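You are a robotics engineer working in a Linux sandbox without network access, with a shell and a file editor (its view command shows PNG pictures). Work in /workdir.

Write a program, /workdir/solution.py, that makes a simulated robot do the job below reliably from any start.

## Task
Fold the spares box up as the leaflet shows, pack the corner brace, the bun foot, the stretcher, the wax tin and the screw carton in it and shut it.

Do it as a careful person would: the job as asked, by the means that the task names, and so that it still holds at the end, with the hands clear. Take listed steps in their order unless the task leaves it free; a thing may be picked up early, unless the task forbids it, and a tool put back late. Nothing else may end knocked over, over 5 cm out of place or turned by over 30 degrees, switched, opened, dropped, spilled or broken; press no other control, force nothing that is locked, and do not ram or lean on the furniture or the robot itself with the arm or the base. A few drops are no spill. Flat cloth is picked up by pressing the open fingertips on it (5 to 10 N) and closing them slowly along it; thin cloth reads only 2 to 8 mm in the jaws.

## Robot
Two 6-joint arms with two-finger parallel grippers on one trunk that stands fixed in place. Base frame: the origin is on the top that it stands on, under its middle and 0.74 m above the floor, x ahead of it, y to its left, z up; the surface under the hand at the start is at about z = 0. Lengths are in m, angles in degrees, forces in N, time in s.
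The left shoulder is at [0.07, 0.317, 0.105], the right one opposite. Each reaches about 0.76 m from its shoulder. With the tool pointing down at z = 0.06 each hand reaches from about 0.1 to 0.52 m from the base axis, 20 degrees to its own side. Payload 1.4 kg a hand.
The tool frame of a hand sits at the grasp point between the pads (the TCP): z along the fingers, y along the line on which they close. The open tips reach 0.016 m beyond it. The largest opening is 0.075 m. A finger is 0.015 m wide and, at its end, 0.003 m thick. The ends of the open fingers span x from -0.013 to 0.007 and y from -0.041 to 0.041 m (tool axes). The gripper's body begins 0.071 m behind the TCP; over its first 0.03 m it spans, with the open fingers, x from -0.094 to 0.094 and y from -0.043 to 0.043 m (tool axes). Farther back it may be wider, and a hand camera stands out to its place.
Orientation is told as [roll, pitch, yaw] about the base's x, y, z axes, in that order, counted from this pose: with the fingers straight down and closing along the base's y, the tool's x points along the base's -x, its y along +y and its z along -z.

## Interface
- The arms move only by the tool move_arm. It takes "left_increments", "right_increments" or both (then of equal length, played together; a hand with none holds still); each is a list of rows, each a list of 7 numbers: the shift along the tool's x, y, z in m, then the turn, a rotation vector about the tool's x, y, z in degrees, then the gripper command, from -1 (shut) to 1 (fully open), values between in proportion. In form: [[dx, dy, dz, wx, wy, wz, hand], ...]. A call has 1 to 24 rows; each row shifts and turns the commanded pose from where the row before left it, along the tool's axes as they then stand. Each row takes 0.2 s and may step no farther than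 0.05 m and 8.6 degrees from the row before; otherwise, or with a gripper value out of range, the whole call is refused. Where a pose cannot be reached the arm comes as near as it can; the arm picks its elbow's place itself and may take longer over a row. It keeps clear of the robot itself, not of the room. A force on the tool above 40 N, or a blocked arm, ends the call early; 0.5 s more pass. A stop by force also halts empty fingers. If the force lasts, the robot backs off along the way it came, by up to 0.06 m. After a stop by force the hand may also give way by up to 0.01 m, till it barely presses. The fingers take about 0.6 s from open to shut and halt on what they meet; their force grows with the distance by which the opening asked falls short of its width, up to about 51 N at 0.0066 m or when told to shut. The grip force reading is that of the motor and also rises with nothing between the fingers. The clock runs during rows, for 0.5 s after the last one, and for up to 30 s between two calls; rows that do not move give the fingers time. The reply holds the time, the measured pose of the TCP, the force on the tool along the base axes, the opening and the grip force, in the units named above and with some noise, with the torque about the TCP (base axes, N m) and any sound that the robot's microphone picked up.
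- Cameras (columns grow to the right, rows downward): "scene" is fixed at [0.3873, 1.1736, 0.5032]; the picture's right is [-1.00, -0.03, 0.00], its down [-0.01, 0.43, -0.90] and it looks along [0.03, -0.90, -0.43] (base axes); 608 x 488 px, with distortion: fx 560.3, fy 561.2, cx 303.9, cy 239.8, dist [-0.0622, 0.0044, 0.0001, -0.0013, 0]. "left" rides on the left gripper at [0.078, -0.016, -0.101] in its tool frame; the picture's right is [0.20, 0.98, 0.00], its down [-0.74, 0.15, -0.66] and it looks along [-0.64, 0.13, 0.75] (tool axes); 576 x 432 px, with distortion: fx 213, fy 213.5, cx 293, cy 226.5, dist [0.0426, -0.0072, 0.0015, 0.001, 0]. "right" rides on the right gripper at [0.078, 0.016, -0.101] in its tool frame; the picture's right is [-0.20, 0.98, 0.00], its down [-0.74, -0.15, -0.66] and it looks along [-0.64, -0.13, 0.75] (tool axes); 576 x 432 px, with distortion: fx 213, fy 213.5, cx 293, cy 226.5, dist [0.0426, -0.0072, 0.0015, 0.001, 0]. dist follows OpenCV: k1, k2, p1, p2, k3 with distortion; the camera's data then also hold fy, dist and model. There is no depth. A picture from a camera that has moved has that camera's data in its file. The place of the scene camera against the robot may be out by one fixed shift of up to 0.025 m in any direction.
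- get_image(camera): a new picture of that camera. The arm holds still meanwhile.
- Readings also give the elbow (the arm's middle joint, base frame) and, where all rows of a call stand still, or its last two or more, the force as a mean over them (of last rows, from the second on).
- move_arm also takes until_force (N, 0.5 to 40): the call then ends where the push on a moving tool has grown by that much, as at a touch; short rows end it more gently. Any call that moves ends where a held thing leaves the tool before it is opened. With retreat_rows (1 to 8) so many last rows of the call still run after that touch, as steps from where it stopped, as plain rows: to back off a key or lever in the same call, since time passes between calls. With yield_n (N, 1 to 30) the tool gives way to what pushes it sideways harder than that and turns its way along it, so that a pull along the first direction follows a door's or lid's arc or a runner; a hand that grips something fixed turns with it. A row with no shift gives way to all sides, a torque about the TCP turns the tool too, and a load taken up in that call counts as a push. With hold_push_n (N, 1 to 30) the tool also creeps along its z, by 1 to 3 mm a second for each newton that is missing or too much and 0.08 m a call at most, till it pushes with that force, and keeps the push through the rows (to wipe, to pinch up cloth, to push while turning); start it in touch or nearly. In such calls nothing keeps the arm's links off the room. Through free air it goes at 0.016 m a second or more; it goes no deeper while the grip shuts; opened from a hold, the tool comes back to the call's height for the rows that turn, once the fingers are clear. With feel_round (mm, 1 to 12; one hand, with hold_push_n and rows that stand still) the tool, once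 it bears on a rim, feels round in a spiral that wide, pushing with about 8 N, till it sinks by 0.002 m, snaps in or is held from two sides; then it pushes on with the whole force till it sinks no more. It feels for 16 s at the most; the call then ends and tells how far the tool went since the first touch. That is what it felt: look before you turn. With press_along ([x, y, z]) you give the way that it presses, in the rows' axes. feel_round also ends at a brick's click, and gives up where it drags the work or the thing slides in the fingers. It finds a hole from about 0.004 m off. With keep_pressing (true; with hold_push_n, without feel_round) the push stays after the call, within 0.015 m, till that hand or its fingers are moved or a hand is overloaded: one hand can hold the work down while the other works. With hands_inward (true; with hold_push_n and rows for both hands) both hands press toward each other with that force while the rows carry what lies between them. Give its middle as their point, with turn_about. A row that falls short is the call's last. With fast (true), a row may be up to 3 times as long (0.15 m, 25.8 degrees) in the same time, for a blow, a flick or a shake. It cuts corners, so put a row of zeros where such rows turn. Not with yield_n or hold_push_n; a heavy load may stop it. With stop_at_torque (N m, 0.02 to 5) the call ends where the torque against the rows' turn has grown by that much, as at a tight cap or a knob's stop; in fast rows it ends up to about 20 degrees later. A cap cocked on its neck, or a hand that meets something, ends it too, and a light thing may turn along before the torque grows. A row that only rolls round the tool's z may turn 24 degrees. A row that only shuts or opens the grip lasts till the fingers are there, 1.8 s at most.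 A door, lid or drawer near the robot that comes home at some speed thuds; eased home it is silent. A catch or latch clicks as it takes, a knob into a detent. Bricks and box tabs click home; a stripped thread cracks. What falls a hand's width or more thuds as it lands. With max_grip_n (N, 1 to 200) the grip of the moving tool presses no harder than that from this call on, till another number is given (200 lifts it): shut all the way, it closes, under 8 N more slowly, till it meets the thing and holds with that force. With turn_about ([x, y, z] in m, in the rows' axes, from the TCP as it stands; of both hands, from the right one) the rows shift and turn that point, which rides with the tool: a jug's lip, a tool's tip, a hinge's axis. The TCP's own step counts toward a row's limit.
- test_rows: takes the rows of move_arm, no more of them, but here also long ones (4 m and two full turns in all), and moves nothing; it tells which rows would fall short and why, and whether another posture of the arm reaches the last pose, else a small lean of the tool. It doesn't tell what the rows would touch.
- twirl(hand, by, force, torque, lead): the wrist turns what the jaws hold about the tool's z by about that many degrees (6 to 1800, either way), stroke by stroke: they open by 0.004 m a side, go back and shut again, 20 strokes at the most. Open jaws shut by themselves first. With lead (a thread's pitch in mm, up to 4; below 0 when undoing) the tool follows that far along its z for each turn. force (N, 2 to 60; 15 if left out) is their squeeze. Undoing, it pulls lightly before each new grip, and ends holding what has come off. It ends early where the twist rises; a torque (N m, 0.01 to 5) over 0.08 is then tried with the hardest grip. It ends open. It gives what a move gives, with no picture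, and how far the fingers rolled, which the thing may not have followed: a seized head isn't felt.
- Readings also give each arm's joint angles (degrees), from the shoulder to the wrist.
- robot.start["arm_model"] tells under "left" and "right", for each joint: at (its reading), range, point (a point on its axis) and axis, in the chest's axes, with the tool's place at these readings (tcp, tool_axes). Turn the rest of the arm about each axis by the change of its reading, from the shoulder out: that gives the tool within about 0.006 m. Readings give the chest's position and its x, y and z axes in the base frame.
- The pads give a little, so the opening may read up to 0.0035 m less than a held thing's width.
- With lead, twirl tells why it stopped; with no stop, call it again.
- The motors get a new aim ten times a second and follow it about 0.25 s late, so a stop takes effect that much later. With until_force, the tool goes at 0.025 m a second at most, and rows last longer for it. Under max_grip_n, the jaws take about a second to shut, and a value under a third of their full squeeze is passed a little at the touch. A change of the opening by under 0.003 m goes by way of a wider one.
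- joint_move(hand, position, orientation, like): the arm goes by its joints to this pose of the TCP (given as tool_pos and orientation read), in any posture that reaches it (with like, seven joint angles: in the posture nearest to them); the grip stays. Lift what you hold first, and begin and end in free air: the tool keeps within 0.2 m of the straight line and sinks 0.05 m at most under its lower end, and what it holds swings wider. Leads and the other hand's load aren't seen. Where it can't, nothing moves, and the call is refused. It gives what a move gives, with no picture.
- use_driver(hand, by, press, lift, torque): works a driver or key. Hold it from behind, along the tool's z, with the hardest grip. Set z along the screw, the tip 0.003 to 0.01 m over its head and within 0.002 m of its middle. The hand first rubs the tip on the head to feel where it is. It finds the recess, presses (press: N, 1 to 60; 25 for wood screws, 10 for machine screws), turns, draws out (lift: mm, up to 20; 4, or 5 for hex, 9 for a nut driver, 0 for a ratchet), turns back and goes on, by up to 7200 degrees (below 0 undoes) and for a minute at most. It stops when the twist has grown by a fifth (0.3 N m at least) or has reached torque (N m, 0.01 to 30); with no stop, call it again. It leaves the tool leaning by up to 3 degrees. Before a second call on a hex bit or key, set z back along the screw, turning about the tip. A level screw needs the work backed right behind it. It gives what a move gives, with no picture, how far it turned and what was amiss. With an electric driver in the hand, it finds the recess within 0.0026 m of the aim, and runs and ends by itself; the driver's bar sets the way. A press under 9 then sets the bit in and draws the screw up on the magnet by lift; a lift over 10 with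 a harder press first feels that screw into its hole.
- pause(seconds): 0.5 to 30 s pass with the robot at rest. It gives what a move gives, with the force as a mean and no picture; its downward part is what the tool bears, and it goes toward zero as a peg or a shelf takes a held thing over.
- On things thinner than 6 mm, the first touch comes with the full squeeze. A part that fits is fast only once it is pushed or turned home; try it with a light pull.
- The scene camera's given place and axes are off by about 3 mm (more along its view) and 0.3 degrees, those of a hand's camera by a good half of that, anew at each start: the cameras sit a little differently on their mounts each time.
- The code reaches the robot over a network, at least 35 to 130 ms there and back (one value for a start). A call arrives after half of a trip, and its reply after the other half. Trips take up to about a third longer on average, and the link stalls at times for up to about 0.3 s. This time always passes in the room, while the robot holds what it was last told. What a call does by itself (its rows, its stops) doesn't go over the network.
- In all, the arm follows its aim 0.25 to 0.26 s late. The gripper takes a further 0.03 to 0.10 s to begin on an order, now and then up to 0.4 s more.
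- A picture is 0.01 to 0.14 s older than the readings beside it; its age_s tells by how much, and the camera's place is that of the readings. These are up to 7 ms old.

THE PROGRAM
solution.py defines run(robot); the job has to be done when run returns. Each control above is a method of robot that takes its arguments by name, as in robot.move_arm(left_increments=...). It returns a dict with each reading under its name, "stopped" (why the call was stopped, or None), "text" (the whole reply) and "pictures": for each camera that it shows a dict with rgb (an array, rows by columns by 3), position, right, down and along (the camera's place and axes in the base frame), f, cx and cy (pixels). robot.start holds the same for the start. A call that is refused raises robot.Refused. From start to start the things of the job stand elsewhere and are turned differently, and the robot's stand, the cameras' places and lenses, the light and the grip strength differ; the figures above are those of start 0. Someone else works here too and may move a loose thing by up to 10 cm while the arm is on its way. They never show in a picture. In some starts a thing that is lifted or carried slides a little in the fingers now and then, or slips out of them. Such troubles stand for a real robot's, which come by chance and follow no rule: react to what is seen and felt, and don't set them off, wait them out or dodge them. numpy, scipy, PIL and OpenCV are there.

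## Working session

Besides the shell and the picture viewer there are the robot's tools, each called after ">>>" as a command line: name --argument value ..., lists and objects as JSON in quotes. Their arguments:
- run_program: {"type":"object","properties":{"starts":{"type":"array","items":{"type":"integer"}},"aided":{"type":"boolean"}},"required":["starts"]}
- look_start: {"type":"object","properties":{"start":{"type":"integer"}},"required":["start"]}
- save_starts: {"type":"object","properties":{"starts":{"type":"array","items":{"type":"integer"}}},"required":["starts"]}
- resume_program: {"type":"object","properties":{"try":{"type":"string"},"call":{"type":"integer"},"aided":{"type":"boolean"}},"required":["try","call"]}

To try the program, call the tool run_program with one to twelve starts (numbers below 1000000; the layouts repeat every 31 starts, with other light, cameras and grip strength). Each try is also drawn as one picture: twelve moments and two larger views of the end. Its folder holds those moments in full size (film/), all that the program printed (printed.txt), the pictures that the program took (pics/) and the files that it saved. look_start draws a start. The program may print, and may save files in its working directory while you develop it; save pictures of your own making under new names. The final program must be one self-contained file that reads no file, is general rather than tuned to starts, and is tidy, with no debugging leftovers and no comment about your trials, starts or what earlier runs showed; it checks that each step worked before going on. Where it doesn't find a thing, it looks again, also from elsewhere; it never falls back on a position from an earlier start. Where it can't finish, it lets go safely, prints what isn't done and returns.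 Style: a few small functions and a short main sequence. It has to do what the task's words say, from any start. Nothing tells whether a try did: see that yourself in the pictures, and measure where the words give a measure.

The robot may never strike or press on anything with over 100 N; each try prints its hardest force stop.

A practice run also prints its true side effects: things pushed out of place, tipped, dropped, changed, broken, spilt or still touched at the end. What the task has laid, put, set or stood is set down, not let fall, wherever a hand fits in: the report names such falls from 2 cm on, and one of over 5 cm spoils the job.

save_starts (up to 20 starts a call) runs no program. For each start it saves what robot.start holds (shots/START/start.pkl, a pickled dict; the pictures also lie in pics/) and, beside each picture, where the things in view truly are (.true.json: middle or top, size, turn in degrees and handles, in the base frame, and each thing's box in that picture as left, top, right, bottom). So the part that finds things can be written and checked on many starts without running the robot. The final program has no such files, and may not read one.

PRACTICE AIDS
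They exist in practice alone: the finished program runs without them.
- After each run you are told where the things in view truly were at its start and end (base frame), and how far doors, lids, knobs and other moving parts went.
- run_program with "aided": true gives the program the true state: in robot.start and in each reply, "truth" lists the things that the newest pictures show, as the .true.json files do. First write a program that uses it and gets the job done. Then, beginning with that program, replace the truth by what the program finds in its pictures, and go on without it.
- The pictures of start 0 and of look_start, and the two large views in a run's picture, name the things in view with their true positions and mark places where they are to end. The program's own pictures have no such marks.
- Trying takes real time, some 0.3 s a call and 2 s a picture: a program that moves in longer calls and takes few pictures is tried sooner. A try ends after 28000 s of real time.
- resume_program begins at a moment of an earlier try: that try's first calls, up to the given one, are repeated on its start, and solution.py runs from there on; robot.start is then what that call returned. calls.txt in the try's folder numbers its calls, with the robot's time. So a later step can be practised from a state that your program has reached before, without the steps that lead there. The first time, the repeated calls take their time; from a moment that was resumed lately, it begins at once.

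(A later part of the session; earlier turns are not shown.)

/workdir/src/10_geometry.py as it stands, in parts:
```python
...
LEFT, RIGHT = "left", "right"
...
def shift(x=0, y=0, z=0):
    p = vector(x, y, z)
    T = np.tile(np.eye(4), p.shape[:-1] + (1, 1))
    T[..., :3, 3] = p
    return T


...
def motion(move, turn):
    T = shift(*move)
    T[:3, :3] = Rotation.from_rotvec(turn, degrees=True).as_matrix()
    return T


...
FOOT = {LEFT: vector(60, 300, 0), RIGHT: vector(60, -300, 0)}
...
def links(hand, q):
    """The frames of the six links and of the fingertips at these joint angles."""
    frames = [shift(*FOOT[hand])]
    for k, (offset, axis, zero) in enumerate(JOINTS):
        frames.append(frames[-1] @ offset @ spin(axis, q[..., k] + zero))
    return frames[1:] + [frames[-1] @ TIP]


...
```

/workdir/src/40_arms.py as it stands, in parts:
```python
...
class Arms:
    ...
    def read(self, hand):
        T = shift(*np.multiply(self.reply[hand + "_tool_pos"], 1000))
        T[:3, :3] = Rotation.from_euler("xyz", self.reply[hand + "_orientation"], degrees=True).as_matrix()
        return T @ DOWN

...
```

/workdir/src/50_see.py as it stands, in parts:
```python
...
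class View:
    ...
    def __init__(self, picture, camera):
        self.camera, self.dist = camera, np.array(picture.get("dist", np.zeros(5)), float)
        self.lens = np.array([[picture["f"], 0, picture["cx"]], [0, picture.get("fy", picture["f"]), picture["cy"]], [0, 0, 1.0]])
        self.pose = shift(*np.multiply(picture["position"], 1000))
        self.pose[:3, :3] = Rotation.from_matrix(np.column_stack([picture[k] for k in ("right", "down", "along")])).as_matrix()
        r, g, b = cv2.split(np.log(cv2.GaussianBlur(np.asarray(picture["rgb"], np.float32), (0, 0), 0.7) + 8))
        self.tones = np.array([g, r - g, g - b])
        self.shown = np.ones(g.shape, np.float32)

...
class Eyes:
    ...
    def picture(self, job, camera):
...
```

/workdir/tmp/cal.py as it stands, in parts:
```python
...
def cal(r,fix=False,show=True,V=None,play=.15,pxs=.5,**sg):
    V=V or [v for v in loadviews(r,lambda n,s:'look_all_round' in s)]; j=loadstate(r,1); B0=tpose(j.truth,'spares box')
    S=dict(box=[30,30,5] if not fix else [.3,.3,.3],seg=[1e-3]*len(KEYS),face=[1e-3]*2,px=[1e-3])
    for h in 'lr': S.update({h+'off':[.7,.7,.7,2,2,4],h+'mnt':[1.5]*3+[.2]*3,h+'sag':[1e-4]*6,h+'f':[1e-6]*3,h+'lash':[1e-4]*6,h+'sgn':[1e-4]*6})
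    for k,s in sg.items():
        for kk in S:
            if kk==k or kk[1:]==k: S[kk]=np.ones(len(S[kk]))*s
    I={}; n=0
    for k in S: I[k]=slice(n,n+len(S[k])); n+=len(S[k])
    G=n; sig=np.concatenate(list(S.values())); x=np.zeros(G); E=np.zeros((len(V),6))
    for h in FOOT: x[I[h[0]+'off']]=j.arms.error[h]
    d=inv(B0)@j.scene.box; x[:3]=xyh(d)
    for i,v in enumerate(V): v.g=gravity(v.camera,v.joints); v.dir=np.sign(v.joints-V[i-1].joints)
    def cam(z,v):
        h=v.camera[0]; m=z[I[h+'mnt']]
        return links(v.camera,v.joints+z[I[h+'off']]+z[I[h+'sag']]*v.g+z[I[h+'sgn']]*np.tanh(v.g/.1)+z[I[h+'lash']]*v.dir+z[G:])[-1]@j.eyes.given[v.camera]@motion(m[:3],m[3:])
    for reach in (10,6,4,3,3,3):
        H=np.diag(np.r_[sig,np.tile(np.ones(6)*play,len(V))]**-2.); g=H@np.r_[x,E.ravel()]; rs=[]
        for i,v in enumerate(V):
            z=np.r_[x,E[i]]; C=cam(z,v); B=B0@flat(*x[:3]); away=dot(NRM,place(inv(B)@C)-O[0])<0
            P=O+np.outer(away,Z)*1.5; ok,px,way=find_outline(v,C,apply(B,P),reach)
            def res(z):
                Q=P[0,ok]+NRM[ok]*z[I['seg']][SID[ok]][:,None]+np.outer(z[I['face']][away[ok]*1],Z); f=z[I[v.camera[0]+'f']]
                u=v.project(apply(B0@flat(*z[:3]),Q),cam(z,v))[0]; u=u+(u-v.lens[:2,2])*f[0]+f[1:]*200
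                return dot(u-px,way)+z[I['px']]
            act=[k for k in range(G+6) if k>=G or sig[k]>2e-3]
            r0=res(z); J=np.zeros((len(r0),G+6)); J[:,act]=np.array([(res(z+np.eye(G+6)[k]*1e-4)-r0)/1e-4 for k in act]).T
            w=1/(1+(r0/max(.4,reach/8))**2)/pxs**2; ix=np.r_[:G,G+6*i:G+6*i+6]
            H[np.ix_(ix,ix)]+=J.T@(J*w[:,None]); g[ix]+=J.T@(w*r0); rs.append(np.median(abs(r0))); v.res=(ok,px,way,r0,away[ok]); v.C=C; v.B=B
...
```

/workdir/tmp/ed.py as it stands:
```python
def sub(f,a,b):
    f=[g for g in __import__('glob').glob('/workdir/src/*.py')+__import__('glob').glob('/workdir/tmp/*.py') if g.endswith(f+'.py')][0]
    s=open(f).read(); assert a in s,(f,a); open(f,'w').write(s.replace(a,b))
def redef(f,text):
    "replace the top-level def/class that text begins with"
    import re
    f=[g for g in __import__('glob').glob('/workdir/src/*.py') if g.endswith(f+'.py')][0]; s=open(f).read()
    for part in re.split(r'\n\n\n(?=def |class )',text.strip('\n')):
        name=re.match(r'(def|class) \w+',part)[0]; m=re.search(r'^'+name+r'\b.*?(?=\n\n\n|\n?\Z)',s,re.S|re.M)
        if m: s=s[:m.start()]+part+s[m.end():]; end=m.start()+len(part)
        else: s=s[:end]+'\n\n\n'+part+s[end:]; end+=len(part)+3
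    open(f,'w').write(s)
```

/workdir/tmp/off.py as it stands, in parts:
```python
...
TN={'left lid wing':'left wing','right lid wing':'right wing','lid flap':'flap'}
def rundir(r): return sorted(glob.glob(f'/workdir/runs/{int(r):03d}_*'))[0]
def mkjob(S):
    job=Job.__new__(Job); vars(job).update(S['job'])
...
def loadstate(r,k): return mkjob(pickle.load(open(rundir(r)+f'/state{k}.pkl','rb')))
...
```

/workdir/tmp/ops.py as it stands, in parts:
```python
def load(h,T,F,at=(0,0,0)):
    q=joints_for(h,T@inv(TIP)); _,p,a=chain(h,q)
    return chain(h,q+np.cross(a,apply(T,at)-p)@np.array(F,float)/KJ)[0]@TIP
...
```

>>> run_program --starts '[1,3,5,7]' --aided true

```text
start 1: the program ran to its end; ended at 869 s after 616 calls; force stops 0; side effects: none; picture: runs/074_start1/film.png
truly, at the start (base frame, m): spares box middle [0.278, 0.327, 0.002], turned 148.0 degrees; corner brace middle [0.437, 0.622, 0.016], turned 50.0 degrees; spares box inside top [0.277, 0.325, 0.003], turned 148.0 degrees; bun foot middle [0.481, 0.524, 0.014], turned 106.0 degrees; stretcher middle [0.557, 0.408, 0.011], turned -148.0 degrees; wax tin middle [0.256, -0.221, 0.011], turned 52.0 degrees; screw carton middle [0.245, -0.042, 0.013], turned -158.0 degrees; spares box right front ear middle [0.229, 0.487, 0.002], turned to -0.0 degrees (shut 90.0, open 0.0); spares box right side middle [0.171, 0.394, 0.002], turned to 0.0 degrees (shut 90.0, open 0.0); spares box inner wall middle [0.367, 0.468, 0.002], turned to -0.0 degrees (shut 90.0, open 0.0); spares box wall top middle [0.352, 0.444, 0.002], turned to -0.0 degrees (shut 90.0, open 0.0); tape measure middle [0.128, -0.141, 0.019], turned -49.0 degrees; spares box front wall middle [0.337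, 0.42, 0.002], turned to -0.0 degrees (shut 90.0, open 0.0); spares box right back ear middle [0.113, 0.302, 0.002], turned to 0.0 degrees (shut 90.0, open 0.0); spares box left lid wing middle [0.261, 0.08, 0.002], turned to 0.0 degrees (shut 90.0, open 0.0); spares box left front ear middle [0.444, 0.352, 0.002], turned to -0.0 degrees (shut 90.0, open 0.0)
truly, at the end (base frame, m): spares box middle [0.278, 0.327, 0.002], turned 148.0 degrees; corner brace middle [0.437, 0.622, 0.016], turned 50.0 degrees; spares box inside top [0.277, 0.325, 0.003], turned 148.0 degrees; bun foot middle [0.481, 0.524, 0.014], turned 106.0 degrees; stretcher middle [0.557, 0.408, 0.011], turned -148.0 degrees; wax tin middle [0.256, -0.221, 0.011], turned 52.0 degrees; screw carton middle [0.245, -0.042, 0.013], turned -158.0 degrees; spares box left lid wing middle [0.261, 0.08, 0.002], turned to 0.0 degrees (shut 90.0, open 0.0); spares box left back ear middle [0.328, 0.167, 0.002], turned to 0.0 degrees (shut 90.0, open 0.0); spares box lid flap middle [0.111, 0.061, 0.002], turned to 0.0 degrees (shut 90.0, open 0.0); spares box lid middle [0.164, 0.145, 0.002], turned to 0.0 degrees (shut 90.0, open 0.0); tape measure middle [0.128, -0.141, 0.019], turned -49.0 degrees; leaflet middle [0.514, 0.064, 0.133], turned -137.0 degrees; spares box right front ear middle [0.229, 0.487, 0.002], turned to -0.0 degrees (shut 90.0, open 0.0); spares box back wall middle [0.22, 0.234, 0.002], turned to -0.0 degrees (shut 90.0, open 0.0); spares box right side middle [0.171, 0.394, 0.002], turned to 0.0 degrees (shut 90.0, open 0.0)
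truly, parts that move: spares box right front ear turns from 90 (shut) to 0 (open) degrees: -0 at the start, -0 to -0 on the way, -0 at the end; spares box right side turns from 90 (shut) to 0 (open) degrees: 0 at the start, 0 to 0 on the way, 0 at the end; spares box inner wall turns from 90 (shut) to 0 (open) degrees: -0 at the start, -0 to -0 on the way, -0 at the end; spares box wall top turns from 90 (shut) to 0 (open) degrees: -0 at the start, -0 to -0 on the way, -0 at the end; spares box front wall turns from 90 (shut) to 0 (open) degrees: -0 at the start, -0 to -0 on the way, -0 at the end; spares box right back ear turns from 90 (shut) to 0 (open) degrees: 0 at the start, 0 to 0 on the way, 0 at the end; spares box left lid wing turns from 90 (shut) to 0 (open) degrees: 0 at the start, 0 to 0 on the way, 0 at the end; spares box left front ear turns from 90 (shut) to 0 (open) degrees: -0 at the start, -0 to -0 on the way, -0 at the end
|0@0 Trying again: the blank's outline doesn't fit the pictures.
Trying again: the blank's outline doesn't fit the pictures.
Trying again: the blank's outline doesn't fit the pictures.
Trying again: the blank's outline doesn't fit the pictures.
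Trying again: the blank's outline doesn't fit the pictures.
FAILED find the things the blank's outline doesn't fit the pictures

start 3: the program ran to its end; ended at 300 s after 206 calls; force stops 0; side effects: none; picture: runs/074_start3/film.png
truly, at the start (base frame, m): spares box middle [0.276, 0.282, 0.002], turned 122.0 degrees; corner brace middle [0.411, 0.575, 0.016], turned -25.0 degrees; spares box inside top [0.275, 0.281, 0.003], turned 122.0 degrees; bun foot middle [0.537, 0.429, 0.014], turned 37.0 degrees; stretcher middle [0.492, 0.211, 0.011], turned 46.0 degrees; wax tin middle [0.322, -0.276, 0.011], turned -48.0 degrees; screw carton middle [0.237, -0.234, 0.013], turned 145.0 degrees; spares box right side middle [0.208, 0.389, 0.002], turned to 0.0 degrees (shut 90.0, open 0.0); spares box right front ear middle [0.301, 0.448, 0.002], turned to -0.0 degrees (shut 90.0, open 0.0); tape measure middle [0.128, -0.141, 0.019], turned -49.0 degrees; spares box right back ear middle [0.116, 0.331, 0.002], turned to 0.0 degrees (shut 90.0, open 0.0); leaflet middle [0.494, -0.006, 0.133], turned -136.0 degrees; spares box front wall middle [0.369, 0.34, 0.002], turned to -0.0 degrees (shut 90.0, open 0.0); spares box right lid wing middle [0.03, 0.265, 0.002], turned to 0.0 degrees (shut 90.0, open 0.0); spares box wall top middle [0.393, 0.356, 0.002], turned to -0.0 degrees (shut 90.0, open 0.0); spares box inner wall middle [0.417, 0.371, 0.002], turned to -0.0 degrees (shut 90.0, open 0.0)
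truly, at the end (base frame, m): spares box middle [0.276, 0.282, 0.002], turned 122.0 degrees; corner brace middle [0.411, 0.575, 0.016], turned -25.0 degrees; spares box inside top [0.275, 0.281, 0.003], turned 122.0 degrees; bun foot middle [0.537, 0.429, 0.014], turned 37.0 degrees; stretcher middle [0.492, 0.211, 0.011], turned 46.0 degrees; wax tin middle [0.322, -0.276, 0.011], turned -48.0 degrees; screw carton middle [0.237, -0.234, 0.013], turned 145.0 degrees; spares box left lid wing middle [0.154, 0.067, 0.002], turned to 0.0 degrees (shut 90.0, open 0.0); spares box lid middle [0.095, 0.168, 0.002], turned to 0.0 degrees (shut 90.0, open 0.0); spares box lid flap middle [0.01, 0.114, 0.002], turned to 0.0 degrees (shut 90.0, open 0.0); spares box left back ear middle [0.251, 0.116, 0.002], turned to 0.0 degrees (shut 90.0, open 0.0); spares box back wall middle [0.183, 0.223, 0.002], turned to -0.0 degrees (shut 90.0, open 0.0); tape measure middle [0.128, -0.141, 0.019], turned -49.0 degrees; spares box right lid wing middle [0.03, 0.265, 0.002], turned to 0.0 degrees (shut 90.0, open 0.0); spares box left side middle [0.344, 0.174, 0.002], turned to 0.0 degrees (shut 90.0, open 0.0); spares box right back ear middle [0.116, 0.331, 0.002], turned to 0.0 degrees (shut 90.0, open 0.0)
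truly, parts that move: spares box right side turns from 90 (shut) to 0 (open) degrees: 0 at the start, 0 to 0 on the way, 0 at the end; spares box right front ear turns from 90 (shut) to 0 (open) degrees: -0 at the start, -0 to -0 on the way, -0 at the end; spares box right back ear turns from 90 (shut) to 0 (open) degrees: 0 at the start, 0 to 0 on the way, 0 at the end; spares box front wall turns from 90 (shut) to 0 (open) degrees: -0 at the start, -0 to -0 on the way, -0 at the end; spares box right lid wing turns from 90 (shut) to 0 (open) degrees: 0 at the start, 0 to 0 on the way, 0 at the end; spares box wall top turns from 90 (shut) to 0 (open) degrees: -0 at the start, -0 to -0 on the way, -0 at the end; spares box inner wall turns from 90 (shut) to 0 (open) degrees: -0 at the start, -0 to -0 on the way, -0 at the end; spares box back wall turns from 90 (shut) to 0 (open) degrees: -0 at the start, -0 to -0 on the way, -0 at the end
|0@0 Trying again: the blank's outline doesn't fit the pictures.
<tape measure 206 err[ 15. -21.] -17 s0.41 t0> <wax tin 206 err[22. -7.] 0 s0.39 t0> <screw carton 206 err[-13.   8.] -1 s0.43 t0> <stretcher 206 err[  2. -25.] -2 s0.45 t0> <bun foot 206 err[ 11. -29.] 0 s0.66 t0> <corner brace 206 err[30.  1.] 1 s0.62 t0> DONE 206 299.4 cpu30

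start 5: the program ran to its end; ended at 138 s after 101 calls; force stops 0; side effects: none; picture: runs/074_start5/film.png
truly, at the start (base frame, m): spares box middle [0.321, 0.313, 0.002], turned 120.0 degrees; corner brace middle [0.631, 0.477, 0.016], turned 44.0 degrees; spares box inside top [0.319, 0.312, 0.003], turned 120.0 degrees; bun foot middle [0.488, 0.634, 0.014], turned -130.0 degrees; stretcher middle [0.572, 0.569, 0.011], turned 3.0 degrees; wax tin middle [0.384, -0.161, 0.011], turned 164.0 degrees; screw carton middle [0.275, 0.039, 0.013], turned 22.0 degrees; spares box right side middle [0.258, 0.423, 0.002], turned to 0.0 degrees (shut 90.0, open 0.0); spares box right back ear middle [0.163, 0.369, 0.002], turned to 0.0 degrees (shut 90.0, open 0.0); spares box right front ear middle [0.353, 0.478, 0.002], turned to -0.0 degrees (shut 90.0, open 0.0); tape measure middle [0.198, -0.071, 0.019], turned -49.0 degrees; spares box right lid wing middle [0.074, 0.306, 0.002], turned to 0.0 degrees (shut 90.0, open 0.0); spares box back wall middle [0.226, 0.259, 0.002], turned to -0.0 degrees (shut 90.0, open 0.0); spares box front wall middle [0.416, 0.368, 0.002], turned to -0.0 degrees (shut 90.0, open 0.0); spares box wall top middle [0.441, 0.382, 0.002], turned to -0.0 degrees (shut 90.0, open 0.0); spares box lid middle [0.135, 0.207, 0.002], turned to 0.0 degrees (shut 90.0, open 0.0)
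truly, at the end (base frame, m): spares box middle [0.321, 0.313, 0.002], turned 120.0 degrees; corner brace middle [0.631, 0.477, 0.016], turned 44.0 degrees; spares box inside top [0.319, 0.312, 0.003], turned 120.0 degrees; bun foot middle [0.488, 0.634, 0.014], turned -130.0 degrees; stretcher middle [0.572, 0.569, 0.011], turned 3.0 degrees; wax tin middle [0.384, -0.161, 0.011], turned 164.0 degrees; screw carton middle [0.275, 0.039, 0.013], turned 22.0 degrees; spares box left back ear middle [0.289, 0.149, 0.002], turned to 0.0 degrees (shut 90.0, open 0.0); spares box left lid wing middle [0.19, 0.104, 0.002], turned to 0.0 degrees (shut 90.0, open 0.0); spares box back wall middle [0.226, 0.259, 0.002], turned to -0.0 degrees (shut 90.0, open 0.0); spares box lid middle [0.135, 0.207, 0.002], turned to 0.0 degrees (shut 90.0, open 0.0); spares box left side middle [0.384, 0.203, 0.002], turned to 0.0 degrees (shut 90.0, open 0.0); spares box lid flap middle [0.048, 0.157, 0.002], turned to 0.0 degrees (shut 90.0, open 0.0); spares box right lid wing middle [0.074, 0.306, 0.002], turned to 0.0 degrees (shut 90.0, open 0.0); spares box right back ear middle [0.163, 0.369, 0.002], turned to 0.0 degrees (shut 90.0, open 0.0); tape measure middle [0.198, -0.071, 0.019], turned -49.0 degrees
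truly, parts that move: spares box right side turns from 90 (shut) to 0 (open) degrees: 0 at the start, 0 to 0 on the way, 0 at the end; spares box right back ear turns from 90 (shut) to 0 (open) degrees: 0 at the start, 0 to 0 on the way, 0 at the end; spares box right front ear turns from 90 (shut) to 0 (open) degrees: -0 at the start, -0 to -0 on the way, -0 at the end; spares box right lid wing turns from 90 (shut) to 0 (open) degrees: 0 at the start, 0 to 0 on the way, 0 at the end; spares box back wall turns from 90 (shut) to 0 (open) degrees: -0 at the start, -0 to -0 on the way, -0 at the end; spares box front wall turns from 90 (shut) to 0 (open) degrees: -0 at the start, -0 to -0 on the way, -0 at the end; spares box wall top turns from 90 (shut) to 0 (open) degrees: -0 at the start, -0 to -0 on the way, -0 at the end; spares box lid turns from 90 (shut) to 0 (open) degrees: 0 at the start, 0 to 0 on the way, 0 at the end
|0@0 !72 ['the right forearm leant on something, up to 10 N']
<tape measure 101 err[5. 4.] -1 s0.56 t0> <wax tin 101 err[ -7. -12.] 0 s0.85 t0> <screw carton 101 err[5. 4.] 1 s0.74 t0> <stretcher 101 err[-6. 17.] 2 s0.65 t0> <bun foot 101 err[ -5. -17.] 0 s0.89 t0> <corner brace 101 err[ 7. 16.] 2 s0.96 t0> DONE 101 137.5 cpu17

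start 7: the program ran to its end; ended at 157 s after 102 calls; force stops 0; side effects: none; picture: runs/074_start7/film.png
truly, at the start (base frame, m): spares box middle [0.272, 0.232, 0.002], turned 137.0 degrees; corner brace middle [0.436, 0.483, 0.016], turned -46.0 degrees; spares box inside top [0.27, 0.231, 0.003], turned 137.0 degrees; bun foot middle [0.519, 0.321, 0.014], turned -175.0 degrees; stretcher middle [0.592, 0.538, 0.011], turned -115.0 degrees; wax tin middle [0.362, -0.236, 0.011], turned 0.0 degrees; screw carton middle [0.283, -0.177, 0.013], turned -105.0 degrees; spares box right front ear middle [0.253, 0.399, 0.002], turned to -0.0 degrees (shut 90.0, open 0.0); tape measure middle [0.128, -0.141, 0.019], turned -49.0 degrees; spares box left lid wing middle [0.209, -0.007, 0.002], turned to 0.0 degrees (shut 90.0, open 0.0); spares box right side middle [0.178, 0.319, 0.002], turned to 0.0 degrees (shut 90.0, open 0.0); leaflet middle [0.513, 0.01, 0.133], turned -135.0 degrees; spares box inner wall middle [0.385, 0.354, 0.002], turned to -0.0 degrees (shut 90.0, open 0.0); spares box wall top middle [0.366, 0.334, 0.002], turned to -0.0 degrees (shut 90.0, open 0.0); spares box left back ear middle [0.29, 0.066, 0.002], turned to 0.0 degrees (shut 90.0, open 0.0); spares box front wall middle [0.346, 0.312, 0.002], turned to -0.0 degrees (shut 90.0, open 0.0)
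truly, at the end (base frame, m): spares box middle [0.272, 0.232, 0.002], turned 137.0 degrees; corner brace middle [0.436, 0.483, 0.016], turned -46.0 degrees; spares box inside top [0.27, 0.231, 0.003], turned 137.0 degrees; bun foot middle [0.519, 0.321, 0.014], turned -175.0 degrees; stretcher middle [0.592, 0.538, 0.011], turned -115.0 degrees; wax tin middle [0.362, -0.236, 0.011], turned 0.0 degrees; screw carton middle [0.283, -0.177, 0.013], turned -105.0 degrees; spares box left lid wing middle [0.209, -0.007, 0.002], turned to 0.0 degrees (shut 90.0, open 0.0); tape measure middle [0.128, -0.141, 0.019], turned -49.0 degrees; spares box left back ear middle [0.29, 0.066, 0.002], turned to 0.0 degrees (shut 90.0, open 0.0); spares box lid middle [0.126, 0.075, 0.002], turned to 0.0 degrees (shut 90.0, open 0.0); spares box lid flap middle [0.058, 0.002, 0.002], turned to 0.0 degrees (shut 90.0, open 0.0); spares box back wall middle [0.197, 0.152, 0.002], turned to -0.0 degrees (shut 90.0, open 0.0); leaflet middle [0.513, 0.01, 0.133], turned -135.0 degrees; spares box left side middle [0.365, 0.145, 0.002], turned to 0.0 degrees (shut 90.0, open 0.0); spares box right front ear middle [0.253, 0.399, 0.002], turned to -0.0 degrees (shut 90.0, open 0.0)
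truly, parts that move: spares box right front ear turns from 90 (shut) to 0 (open) degrees: -0 at the start, -0 to -0 on the way, -0 at the end; spares box left lid wing turns from 90 (shut) to 0 (open) degrees: 0 at the start, 0 to 0 on the way, 0 at the end; spares box right side turns from 90 (shut) to 0 (open) degrees: 0 at the start, 0 to 0 on the way, 0 at the end; spares box inner wall turns from 90 (shut) to 0 (open) degrees: -0 at the start, -0 to -0 on the way, -0 at the end; spares box wall top turns from 90 (shut) to 0 (open) degrees: -0 at the start, -0 to -0 on the way, -0 at the end; spares box left back ear turns from 90 (shut) to 0 (open) degrees: 0 at the start, 0 to 0 on the way, 0 at the end; spares box front wall turns from 90 (shut) to 0 (open) degrees: -0 at the start, -0 to -0 on the way, -0 at the end; spares box left front ear turns from 90 (shut) to 0 (open) degrees: -0 at the start, -0 to -0 on the way, -0 at the end
|0@0 <tape measure 102 err[ -6. -10.] -90 s0.58 t0> <wax tin 102 err[0. 5.] 0 s0.83 t0> <screw carton 102 err[-6. -3.] 1 s0.57 t0> <stretcher 102 err[ -7. -11.] 1 s0.60 t0> <bun foot 102 err[  4. -10.] 0 s0.94 t0> <corner brace 102 err[-11.   1.] -0 s0.95 t0> DONE 102 156.6 cpu21
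```

```bash
cd /workdir && python3 - <<'E'
exec(open('tmp/ed.py').read())
sub('off',"def rundir(r): return sorted(glob.glob(f'/workdir/runs/{int(r):03d}_*'))[0]","def rundir(r):\n    a,_,b=str(r).partition('.'); return sorted(glob.glob(f'/workdir/runs/{int(a):03d}_start{b or \"*\"}'))[0]")
sub('cal',"j=loadstate(r,1); B0","j=V[0].job if not __import__('os').path.exists(rundir(r)+'/state1.pkl') else loadstate(r,1); V=V[-64:]; B0")
sub('cal',"for reach in (10,6,4,3,3,3):","for reach in (10,6,4,3,3,3) if j.arms.error[LEFT].any() else (40,32,32,20,20,10,6,4,3,3):")
E
cat > tmp/c1.py <<'E'
exec(open('/workdir/tmp/cal.py').read())
for r in sys.argv[1:]:
    x,I,E,V=cal(r); cal(r,V=V,seg=1,face=6,px=.5); cal(r,V=V,seg=1,face=.5,px=.5,sag=.5,off=3,lash=.3)
E
export OMP_NUM_THREADS=1; python3 tmp/c1.py 74.3 74.5 > tmp/o1 & python3 tmp/c1.py 74.7 74.1 > tmp/o2; wait; cat tmp/o1 tmp/o2
```

```text
-- 74.3 False {} res 0.122 play [0.11 0.12 0.08 0.1  0.15 0.12] sdbox [0.36 0.28]
box[21.3  10.29 -2.32] loff[-2.11 -0.33 -0.4  -4.57 -0.28 -4.33] lmnt[-0.81 -0.4  -0.56  0.1  -0.1  -0.06] roff[-2.29  0.27  1.5   1.92 -2.54  1.  ] rmnt[ 1.74  0.4  -0.71 -0.05  0.13  0.02]
-- 74.3 False {'seg': 1, 'face': 6, 'px': 0.5} res 0.072 play [0.11 0.1  0.08 0.1  0.13 0.11] sdbox [0.36 0.48]
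box[21.92  9.28 -2.56] seg[-2.01  1.37 -0.57 -0.67 -0.9  -0.17  0.04 -0.04 -1.24 -0.57  0.15  0.68  0.17 -0.46 -0.3  -0.06] face[4.61 3.  ] px[0.09] loff[-2.3  -0.24 -1.08 -3.94 -0.35 -4.24] lmnt[-0.63 -0.56 -0.06  0.07 -0.11 -0.07] roff[-2.11  0.34  0.8   2.6  -2.67  1.32] rmnt[ 1.46  1.08 -1.01 -0.04  0.13  0.04]
-- 74.3 False {'seg': 1, 'face': 0.5, 'px': 0.5, 'sag': 0.5, 'off': 3, 'lash': 0.3} res 0.074 play [0.09 0.1  0.08 0.07 0.08 0.11] sdbox [0.45 0.51]
box[22.14  9.8  -2.6 ] seg[-2.15  1.3  -0.48 -0.8  -1.02 -0.12  0.13  0.04 -1.31 -0.6   0.22  0.69  0.23 -0.42 -0.26  0.04] face[1.35 0.08] px[0.04] loff[-2.41 -0.38 -1.   -4.78 -0.34 -4.29] lmnt[-0.24  0.14 -0.43  0.12 -0.08 -0.08] lsag[ 0.    0.06  0.15 -0.13 -0.9  -0.  ] llash[-0.04  0.03 -0.02 -0.04 -0.   -0.05] roff[-2.2   0.31  1.17  2.01 -2.59  1.27] rmnt[ 1.53  0.44 -0.83 -0.06  0.12  0.04] rsag[0.   0.01 0.02 0.18 0.67 0.02] rlash[-0.08 -0.01 -0.01 -0.01 -0.01 -0.04]
-- 74.5 False {} res 0.132 play [0.1  0.09 0.08 0.09 0.2  0.11] sdbox [0.43 0.33]
box[-7.93  1.31  1.43] loff[ 1.23 -0.47  0.48  0.53  0.61  0.22] lmnt[-0.62  0.35 -1.28  0.05 -0.05 -0.01] roff[ 1.89  0.3  -0.47 -2.44 -1.77 -0.14] rmnt[ 0.86  0.06  2.99 -0.06  0.05  0.01]
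-- 74.5 False {'seg': 1, 'face': 6, 'px': 0.5} res 0.079 play [0.1  0.09 0.07 0.08 0.19 0.09] sdbox [0.42 0.52]
box[-7.54 -0.38  1.28] seg[-1.9   1.53 -0.13 -0.31 -0.52  0.23  0.28  0.26 -1.03 -0.29  0.45  0.86  0.56 -0.17  0.01  0.27] face[3.   1.65] px[-0.02] loff[ 1.14 -0.28  0.17  0.8   0.57  0.26] lmnt[-0.94  0.56 -1.82  0.01 -0.07 -0.01] roff[ 2.04  0.23 -0.63 -2.17 -1.83  0.09] rmnt[ 0.85  1.18  2.5  -0.02  0.01 -0.03]
-- 74.5 False {'seg': 1, 'face': 0.5, 'px': 0.5, 'sag': 0.5, 'off': 3, 'lash': 0.3} res 0.069 play [0.08 0.08 0.07 0.06 0.07 0.09] sdbox [0.52 0.57]
box[-7.56  0.09  1.29] seg[-1.88  1.64 -0.11 -0.21 -0.43  0.24  0.21  0.2  -1.03 -0.22  0.37  0.94  0.48 -0.15  0.04  0.3 ] face[ 0.73 -0.45] px[-0.05] loff[ 1.31 -0.44 -0.86  0.14  0.5   0.41] lmnt[-1.28  1.12 -2.27  0.06 -0.07  0.01] lsag[ 0.    0.06  0.32  0.1  -1.47  0.07] llash[-0.06  0.04  0.02 -0.01  0.03 -0.05] roff[ 2.02 -0.18 -2.59 -2.46 -1.81  0.05] rmnt[ 0.96  0.34  2.72 -0.04  0.02 -0.02] rsag[0.   0.05 0.4  0.01 0.55 0.04] rlash[-0.11 -0.04 -0.01 -0.   -0.03 -0.03]
-- 74.7 False {} res 0.130 play [0.12 0.12 0.14 0.13 0.18 0.13] sdbox [0.4  0.27]
box[-8.77 -0.38  0.74] loff[ 0.06 -0.13  0.73  1.1   2.28  2.03] lmnt[-2.67 -0.19  0.37 -0.1   0.06  0.19] roff[ 0.19  0.22  0.9   0.32 -0.44  5.8 ] rmnt[ 0.47 -0.35  1.37 -0.1  -0.04 -0.04]
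-- 74.7 False {'seg': 1, 'face': 6, 'px': 0.5} res 0.085 play [0.11 0.09 0.09 0.1  0.14 0.12] sdbox [0.43 0.5 ]
box[-8.83 -2.03  0.67] seg[-1.75  1.5  -0.44 -0.48 -0.63 -0.02  0.28  0.24 -1.02 -0.58  0.43  1.03  0.45 -0.24 -0.09  0.2 ] face[5.15 4.19] px[-0.03] loff[ 0.1  -0.16 -0.33  2.19  2.13  2.21] lmnt[-2.31 -0.52  1.37 -0.1   0.03  0.15] roff[ 0.18  0.06  0.28  1.12 -0.33  5.83] rmnt[ 0.58  0.68  1.15 -0.03 -0.06 -0.06]
-- 74.7 False {'seg': 1, 'face': 0.5, 'px': 0.5, 'sag': 0.5, 'off': 3, 'lash': 0.3} res 0.086 play [0.1  0.08 0.1  0.08 0.08 0.12] sdbox [0.54 0.49]
box[-9.28 -2.26  0.72] seg[-1.88  1.5  -0.39 -0.54 -0.81 -0.01  0.29  0.27 -1.1  -0.53  0.35  1.09  0.41 -0.31 -0.15  0.12] face[ 0.98 -0.02] px[-0.02] loff[-0.04 -0.54  0.5   0.7   2.16  2.05] lmnt[-2.19  0.9  -0.25 -0.07  0.04  0.15] lsag[ 0.    0.05  0.15  0.58 -1.06 -0.04] llash[-0.06  0.03 -0.03  0.02  0.07  0.07] roff[ 0.26 -0.34  0.52  0.37 -0.35  5.84] rmnt[ 0.48 -0.38  1.83 -0.03 -0.07 -0.05] rsag[0.   0.06 0.09 0.31 0.16 0.05] rlash[-0.06 -0.04  0.05  0.03 -0.04 -0.01]
-- 74.1 False {} res 0.162 play [0.12 0.15 0.13 0.12 0.17 0.09] sdbox [0.34 0.2 ]
box[ -8.87 -10.99  -0.35] loff[ 0.11  0.04  0.22  2.91 -1.   -3.99] lmnt[ 1.28 -1.41 -0.07 -0.17  0.34  0.23] roff[-0.38  0.37  1.2   3.48 -0.2  -7.17] rmnt[-0.89 -2.52 -1.17 -0.04  0.01  0.02]
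-- 74.1 False {'seg': 1, 'face': 6, 'px': 0.5} res 0.109 play [0.09 0.09 0.11 0.1  0.12 0.09] sdbox [0.48 0.49]
box[ -9.52 -11.28  -0.37] seg[-1.98  1.52 -0.49 -0.59 -0.62 -0.07  0.01 -0.01 -1.23 -0.69  0.25  0.84  0.3  -0.42 -0.24  0.07] face[5.69 4.34] px[0.15] loff[ 0.24  0.14 -1.22  4.29 -0.87 -3.69] lmnt[ 2.81 -1.84  1.18 -0.04  0.11 -0.05] roff[-0.43  0.48  0.32  4.25 -0.   -7.19] rmnt[-0.77 -1.04 -1.59  0.04 -0.04 -0.02]
-- 74.1 False {'seg': 1, 'face': 0.5, 'px': 0.5, 'sag': 0.5, 'off': 3, 'lash': 0.3} res 0.094 play [0.08 0.1  0.11 0.07 0.09 0.08] sdbox [0.49 0.45]
box[ -8.67 -11.42  -0.44] seg[-2.05  1.4  -0.66 -0.8  -0.99 -0.25  0.06 -0.02 -1.32 -0.83  0.04  0.78  0.16 -0.6  -0.41 -0.02] face[1.44 0.24] px[0.02] loff[ 0.14 -0.38 -0.62  2.08 -0.94 -3.75] lmnt[ 2.68  1.17 -1.66 -0.03  0.15 -0.03] lsag[ 0.    0.1   0.34  0.19 -2.16  0.18] llash[-0.08 -0.17  0.06  0.06  0.   -0.01] roff[-0.43  0.01 -0.4   3.75 -0.09 -7.12] rmnt[-0.64 -2.86 -0.08 -0.04 -0.03 -0.04] rsag[0.   0.05 0.24 0.1  1.02 0.21] rlash[-0.08 -0.    0.01 -0.   -0.02 -0.03]
```

```bash
cd /workdir && python3 - <<'E'
exec(open('tmp/ed.py').read())
sub('cal',"h+'sgn':[1e-4]*6}","h+'sgn':[1e-4]*6,h+'base':[1e-4]*3,h+'tilt':[1e-4]*2,h+'gear':[1e-4]*6}")
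sub('cal',"return links(v.camera,v.joints+z","return shift(*FOOT[v.camera])@motion(z[I[h+'base']],[*z[I[h+'tilt']],0])@shift(*-FOOT[v.camera])@links(v.camera,v.joints+(v.joints-[0,0,100,60,0,0])/100*z[I[h+'gear']]+z")
sub('cal',"    for reach in (10,6,4,3,3,3) if","    for reach in (10,10,6,4,3,3,3) if")
E
cat > tmp/c1.py <<'E'
exec(open('/workdir/tmp/cal.py').read())
for r in sys.argv[1:]:
    x,I,E,V=cal(r,True,seg=1,face=.3,base=15,tilt=.5,off=[1,1,1,3,3,5]); cal(r,True,V=V,seg=1,face=.3,base=15,off=[1,1,1,3,3,5],sgn=[0.001,.2,.001,.2,.2,.2],gear=.5,sag=[.001,.05,.05,.3,.3,.001])
E
export OMP_NUM_THREADS=1; python3 tmp/c1.py 73 74.3 74.5 > tmp/o1 & python3 tmp/c1.py 74.7 74.1 > tmp/o2; wait; cat tmp/o1 tmp/o2 | sed 's/seg\[[^]]*\]//; s/{[^}]*}//; s/  */ /g'; python3 -c "
import pickle
for s in range(8):
    S=pickle.load(open(f'/workdir/shots/{s}/start.pkl','rb')); print(S['chest position'],[S['arm_model'][h]['point'][0] for h in('left','right')])"
```

```text
-- 73 True res 0.080 play [0.08 0.08 0.06 0.09 0.05 0.05] sdbox [0.3 0.3]
box[-0. 0. 0.02] face[ 0.54 -0.54] loff[ 0.52 0.04 -0.33 -0.52 -1.06 1.91] lmnt[ 0.8 0.89 0.4 -0.1 -0.01 -0.05] lbase[-1.91 -1.69 -3.53] ltilt[ 0.11 -0.65] roff[-0.88 0.67 0.23 -0.57 3.03 4.27] rmnt[ 0.32 1.32 -3.13 -0.05 -0. -0.01] rbase[-0.88 -8.63 0.34] rtilt[-0.48 -0.98]
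-- 73 True res 0.083 play [0.11 0.14 0.1 0.07 0.05 0.1 ] sdbox [0.3 0.3]
box[0. 0. 0.03] face[ 0.51 -0.5 ] loff[ 0.55 -0.49 -0. -0.96 -1.03 1.9 ] lmnt[ 0.64 1.55 -0.21 -0.06 -0.03 -0.06] lsag[ 0. 0. 0.01 -0.16 -0.16 0. ] lsgn[ 0. 0.11 0. 0.09 -0.17 0.09] lbase[-3.58 -2.1 -2.12] lgear[ 0.33 0.12 0.21 -0.15 0.54 0.09] roff[-0.84 0.45 0.11 -0.31 2. 4.12] rmnt[ 0.28 0.58 -2.17 -0.05 0. -0.01] rsag[ 0. 0.03 0.01 -0.02 0.01 0. ] rsgn[ 0. 0.02 0. -0. 0.03 -0.02] rbase[-4.08 -7.26 0.23] rgear[ 0.28 0.1 0.46 0.21 -0.08 0.15]
-- 74.3 True res 0.070 play [0.08 0.06 0.05 0.08 0.08 0.06] sdbox [0.3 0.3]
box[ 0. 0. -0.06] face[ 0.57 -0.56] loff[ 0.01 0.14 -0.89 -4.15 -0.37 -4.43] lmnt[-0.33 -0.45 0.19 0.15 -0.09 -0.07] lbase[-20.01 3.96 -3.06] ltilt[ 0.01 -0.46] roff[ 0.28 0.34 0.28 2.66 -1.63 1.56] rmnt[ 1.45 1.28 -1.06 -0.05 0.13 0.05] rbase[ 9.69 -0.02 -3.42] rtilt[-0.71 -0.96]
-- 74.3 True res 0.071 play [0.09 0.1 0.07 0.06 0.07 0.12] sdbox [0.3 0.3]
box[ 0.01 0. -0.03] face[ 0.56 -0.55] loff[ 0.12 -0.33 -0.54 -4.57 -0.38 -4.35] lmnt[-0.33 -0.09 -0.66 0.19 -0.04 -0.03] lsag[ 0. 0.01 -0. -0.07 -0.32 0. ] lsgn[ 0. 0.22 0. -0. 0.13 0.1 ] lbase[-21.03 3.63 -1.28] lgear[ 0.22 0.13 0.33 -0.11 1.12 -0.01] roff[ 0.05 0.29 0.42 2.72 -2.63 1.37] rmnt[ 1.56 0.69 -0.85 -0.07 0.13 0.04] rsag[0. 0.02 0.02 0.15 0.05 0. ] rsgn[0. 0.01 0. 0.01 0.08 0.06] rbase[ 6.28 3.06 -3.89] rgear[ 0.56 -0.04 0.08 -0.2 -0.19 0.04]
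-- 74.5 True res 0.067 play [0.08 0.08 0.04 0.09 0.05 0.05] sdbox [0.3 0.3]
box[ 0. 0. -0.02] face[ 0.59 -0.59] loff[ 0.12 0.41 -0.31 1.28 0.44 0.57] lmnt[-0.76 0.14 -0.97 0.07 -0.05 -0. ] lbase[ 5.22 -1.3 -4.28] ltilt[ 0.02 -0.82] roff[ 0.51 -0.51 -0.03 -2.41 -1.48 0. ] rmnt[ 0.79 1.09 1.98 -0.05 0.02 -0.01] rbase[-9.8 0.75 -1.8 ] rtilt[-0.49 -0.21]
-- 74.5 True res 0.067 play [0.1 0.07 0.05 0.06 0.06 0.07] sdbox [0.3 0.3]
box[ 0. 0. -0.01] face[ 0.56 -0.56] loff[ 0.16 -0.2 -0.08 0.76 0.48 0.56] lmnt[-1.03 0.93 -2.02 0.13 -0.06 0. ] lsag[ 0. -0. 0.01 -0.25 -0.23 0. ] lsgn[ 0. 0.09 0. 0.13 -0.26 0.12] lbase[ 2.96 -1.39 -3.04] lgear[ 0.31 0.08 0.49 0.08 0.54 -0.04] roff[ 0.46 -0.42 0.01 -2.3 -1.77 -0.1 ] rmnt[ 0.82 0.86 2. -0.07 0.03 -0. ] rsag[0. 0.02 0. 0.05 0.05 0. ] rsgn[ 0. -0.02 0. -0.01 0.11 -0. ] rbase[-10.67 2.52 -2.47] rgear[ 0.13 0.14 0.06 -0.2 -0.18 -0.07]
-- 74.7 True res 0.080 play [0.09 0.07 0.04 0.09 0.07 0.06] sdbox [0.3 0.3]
box[-0.01 -0. 0.08] face[ 0.46 -0.46] loff[-0.79 0.16 -0.8 2.66 1.93 1.9 ] lmnt[-2.06 -0.84 1.29 -0.13 0.05 0.15] lbase[10.19 -0.83 -7.19] ltilt[ 0.07 -0.55] roff[-0.38 -0. 0.1 1.16 0.41 6.09] rmnt[ 0.38 0.55 1.03 -0.02 -0.05 -0.05] rbase[ 5.98 -4.82 -4.83] rtilt[-0.45 -0.77]
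-- 74.7 True res 0.086 play [0.11 0.09 0.1 0.08 0.1 0.12] sdbox [0.3 0.3]
box[-0. -0. 0.08] face[ 0.45 -0.44] loff[-0.72 -0.26 -0.22 2.08 2.2 1.95] lmnt[-2.28 0.23 0.21 -0.08 0.05 0.16] lsag[ 0. -0. -0. 0.26 -0.23 0. ] lsgn[ 0. 0.04 0. -0. -0.04 -0.02] lbase[ 8.76 -1.81 -5.72] lgear[ 0.14 0.11 0.11 -0.06 0.64 0.07] roff[-0.3 -0.09 0.24 1.04 -0.36 5.91] rmnt[ 0.48 0.26 1.29 -0.04 -0.06 -0.06] rsag[ 0. 0.02 0.01 0.1 -0.09 0. ] rsgn[ 0. -0. 0. 0.04 0.11 0.03] rbase[ 2.49 -2.75 -4.07] rgear[-0.05 0.18 0.05 -0.25 0.2 0.03]
-- 74.1 True res 0.087 play [0.1 0.06 0.07 0.08 0.07 0.06] sdbox [0.3 0.3]
box[-0.01 -0.01 -0.1 ] face[ 0.56 -0.56] loff[ 0.42 0.44 -0.82 4.12 -0.68 -3.82] lmnt[ 2.73 -0.3 -0.28 -0.05 0.18 0.01] lbase[15.88 2.2 -8.03] ltilt[-0.45 -0.79] roff[-0.16 -0.08 0.2 4.34 0.44 -7.07] rmnt[-0.82 -1.25 -1.47 -0.03 -0.03 -0.01] rbase[18.97 1.73 -5.14] rtilt[-0.8 -0.4]
-- 74.1 True res 0.087 play [0.1 0.1 0.1 0.07 0.08 0.08] sdbox [0.3 0.3]
box[-0.01 -0.01 -0.1 ] face[ 0.55 -0.55] loff[ 0.4 -0.27 -0.1 3.04 -0.91 -3.83] lmnt[ 2.85 1.01 -1.82 0.06 0.14 -0.03] lsag[ 0. -0.01 -0.01 -0.24 -0.36 0. ] lsgn[ 0. 0.26 0. 0.12 -0.19 0.21] lbase[13.58 3.99 -5.23] lgear[ 0.06 0.11 0.74 0.48 0.93 -0.08] roff[-0. 0.13 0.29 4.31 -0.11 -7.13] rmnt[-0.67 -1.86 -1.18 -0.06 -0.03 -0.02] rsag[0. 0.03 0.02 0.1 0.05 0. ] rsgn[0. 0.01 0. 0.02 0.2 0.04] rbase[17.26 4.31 -4.78] rgear[-0.07 0.03 -0.03 -0.32 -0.12 -0.08]
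[0.0001, -0.0001, 0.1052] [[0.06, 0.3, -0.0409], [0.06, -0.3, -0.0409]]
[0.0, -0.0, 0.105] [[0.06, 0.3, -0.0409], [0.06, -0.3, -0.0409]]
[-0.0, -0.0001, 0.1048] [[0.06, 0.3, -0.0409], [0.06, -0.3, -0.0409]]
[-0.0, 0.0001, 0.105] [[0.06, 0.3, -0.0409], [0.06, -0.3, -0.0409]]
[0.0001, -0.0002, 0.1051] [[0.06, 0.3, -0.0409], [0.06, -0.3, -0.0409]]
[0.0002, 0.0001, 0.1051] [[0.06, 0.3, -0.0409], [0.06, -0.3, -0.0409]]
[-0.0001, -0.0, 0.1048] [[0.06, 0.3, -0.0409], [0.06, -0.3, -0.0409]]
[-0.0, 0.0, 0.1049] [[0.06, 0.3, -0.0409], [0.06, -0.3, -0.0409]]
```

```bash
cd /workdir && python3 - <<'E'
exec(open('tmp/ed.py').read())
sub('see','''        self.lens = np.array([[picture["f"], 0, picture["cx"]], [0, picture.get("fy", picture["f"]), picture["cy"]], [0, 0, 1.0]])''','''        self.lens = np.array([[picture["f"], 0, picture["cx"] - 0.5], [0, picture.get("fy", picture["f"]), picture["cy"] - 0.5], [0, 0, 1]])''')
sub('cal',"P=O+np.outer(away,Z)*1.5;","P=O+Z*1.5;")
E
cat > tmp/c1.py <<'E'
exec(open('/workdir/tmp/cal.py').read())
for r in sys.argv[1:]:
    cal(r,True,seg=1,face=.3,base=15,tilt=1,off=[1,1,1,3,3,5],sgn=[0.001,.2,.001,.2,.2,.2],lash=.1,sag=[.001,.1,.1,.5,.5,.001],f=.005,play=.06)
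E
export OMP_NUM_THREADS=1; python3 tmp/c1.py 73 74.3 74.5 > tmp/o1 & python3 tmp/c1.py 74.7 74.1 > tmp/o2; wait; cat tmp/o1 tmp/o2 | sed 's/{[^}]*}//; s/  */ /g; s/ roff/\nroff/;s/ loff/\nloff/'
```

```text
-- 73 True res 0.081 play [0.02 0.03 0.04 0.03 0.01 0.01] sdbox [0.3 0.3]
box[-0. 0. 0.01] seg[-1.86 1.71 -0.25 -0.27 -0.51 0.17 0.3 0.25 -1.05 -0.37 0.17 0.69 0.47 -0.24 -0.05 0.19] face[-0.02 0.02]
loff[ 0.45 -0.06 0.69 -1.41 -1.02 1.92] lmnt[ 0.69 1.07 -0.15 -0.08 -0.04 -0.07] lsag[ 0. 0.05 -0. 0.22 0.13 0. ] lf[0.15 0.16 0.2 ] llash[-0.09 -0.01 0.06 -0.03 0.02 -0.01] lsgn[0. 0.17 0. 0.13 0.14 0.04] lbase[-0.65 -1.47 1.03] ltilt[ 0.13 -0.95]
roff[-0.82 0.79 -0.01 -0.58 3.17 4.4 ] rmnt[ 0.1 1.15 -3.04 0.08 -0.06 -0.06] rsag[0. 0.03 0.03 0.25 0.17 0. ] rf[-0.04 0.05 -0.01] rlash[-0.09 -0.01 0. 0.03 -0.02 -0.03] rsgn[ 0. 0.03 0. 0. 0.2 -0.06] rbase[ 0.6 -7.89 0.67] rtilt[-0.09 -1.34]
-- 74.3 True res 0.068 play [0.02 0.02 0.02 0.03 0.04 0.03] sdbox [0.3 0.3]
box[ 0. 0. -0.07] seg[-2.03 1.37 -0.5 -0.65 -0.87 -0.11 0.06 -0.02 -1.29 -0.53 0.19 0.66 0.16 -0.41 -0.24 0.03] face[-0.09 0.09]
loff[ 0.05 -0.12 -0.21 -5.01 -0.45 -4.38] lmnt[-0.43 -0.57 0.56 0.19 -0.12 -0.1 ] lsag[ 0. 0.03 0.07 0.36 -0.54 0. ] lf[0.19 0.07 0.21] llash[-0.09 0.01 -0.01 -0.02 -0.02 -0.05] lsgn[ 0. 0.29 0. -0.02 0.29 0.03] lbase[-19.38 4.09 2.1 ] ltilt[ 0.07 -0.74]
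roff[ 0.26 0.59 0.21 2.55 -1.44 1.6 ] rmnt[ 1.35 0.79 -0.68 -0. 0.1 0.02] rsag[0. 0.03 0.02 0.24 0.43 0. ] rf[0.04 0.07 0.13] rlash[-0.12 -0.02 0.01 -0. -0.02 -0.01] rsgn[ 0. 0.02 0. -0.01 0.09 0.06] rbase[10.45 0.7 -2.26] rtilt[-0.26 -1.23]
-- 74.5 True res 0.062 play [0.03 0.03 0.02 0.02 0.02 0.02] sdbox [0.3 0.3]
box[ 0. 0. -0.02] seg[-1.94 1.61 -0.09 -0.25 -0.41 0.22 0.16 0.14 -1.06 -0.29 0.3 0.77 0.44 -0.2 0.01 0.24] face[-0.11 0.11]
loff[0.13 0.34 0.57 0.48 0.4 0.62] lmnt[-0.95 0.16 -0.93 0.14 -0.08 -0.02] lsag[0. 0.04 0.02 0.17 0.55 0. ] lf[-0.03 0.02 0.1 ] llash[-0.07 0.01 0.03 -0.03 -0.02 -0.02] lsgn[ 0. 0.11 0. 0.19 0.08 -0.05] lbase[ 6.95 -1.09 0.13] ltilt[ 0.06 -1.23]
roff[ 0.51 -0.2 -0.07 -2.54 -1.42 0.05] rmnt[ 0.68 0.42 2.13 -0.02 -0.02 -0.04] rsag[0. 0.05 0.01 0.26 0.44 0. ] rf[0.04 0.06 0.13] rlash[-0.1 -0.02 -0.01 -0.01 -0.02 -0. ] rsgn[ 0. -0.01 0. -0.01 0.16 0.09] rbase[-9.39 1.94 -0.18] rtilt[ 0.17 -0.44]
-- 74.7 True res 0.078 play [0.03 0.02 0.03 0.03 0.02 0.02] sdbox [0.3 0.3]
box[-0.01 -0. 0.08] seg[-1.79 1.72 -0.07 -0.28 -0.32 0.23 0.31 0.29 -0.91 -0.24 0.44 1.03 0.53 -0.13 0.04 0.34] face[-0.17 0.18]
loff[-0.87 0.08 0.07 1.92 1.86 1.93] lmnt[-2.05 -0.93 1.12 -0.1 -0.01 0.1 ] lsag[ 0. 0.02 -0. 0.51 -0.03 0. ] lf[ 0.1 -0.08 0.21] llash[-0.07 -0.02 -0.01 -0.01 0.02 0.04] lsgn[ 0. 0.15 0. 0.02 0.13 -0.03] lbase[11.31 -0.97 -3.05] ltilt[ 0.01 -0.82]
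roff[-0.37 0.08 0.33 0.83 0.52 6.14] rmnt[ 0.2 -0.33 1.95 0.07 -0.09 -0.07] rsag[0. 0.04 0.02 0.24 0.16 0. ] rf[-0.06 0.06 -0.01] rlash[-0.09 -0. -0. -0. 0.01 -0.01] rsgn[0. 0. 0. 0.06 0.15 0.05] rbase[ 7.07 -3.76 -2.05] rtilt[-0.06 -1.03]
-- 74.1 True res 0.085 play [0.03 0.02 0.03 0.03 0.03 0.03] sdbox [0.3 0.3]
box[-0.01 -0.01 -0.11] seg[-2.03 1.5 -0.45 -0.67 -0.83 -0.11 0.08 0.04 -1.27 -0.68 0.07 0.83 0.23 -0.5 -0.29 0.05] face[-0.14 0.14]
loff[ 0.46 0.34 -0.54 3.42 -0.7 -3.76] lmnt[ 2.52 -0.78 -0.07 -0.05 0.1 -0.05] lsag[ 0. 0.01 0.12 -0.1 0.26 0. ] lf[0.12 0.04 0.1 ] llash[-0.08 0. -0.02 -0.01 -0.02 -0.02] lsgn[0. 0.2 0. 0.19 0.1 0. ] lbase[16.84 2.34 -3.32] ltilt[-0.4 -0.99]
roff[-0.2 0.33 0.2 4.14 0.63 -7.05] rmnt[-0.96 -2.02 -0.71 0.01 -0.08 -0.05] rsag[0. 0.03 0.03 0.16 0.54 0. ] rf[0.07 0.08 0.09] rlash[-0.14 -0.01 0. -0.01 -0.03 0. ] rsgn[ 0. 0.01 0. -0.01 0.16 0.12] rbase[19.89 2.55 -2.76] rtilt[-0.18 -0.76]
```

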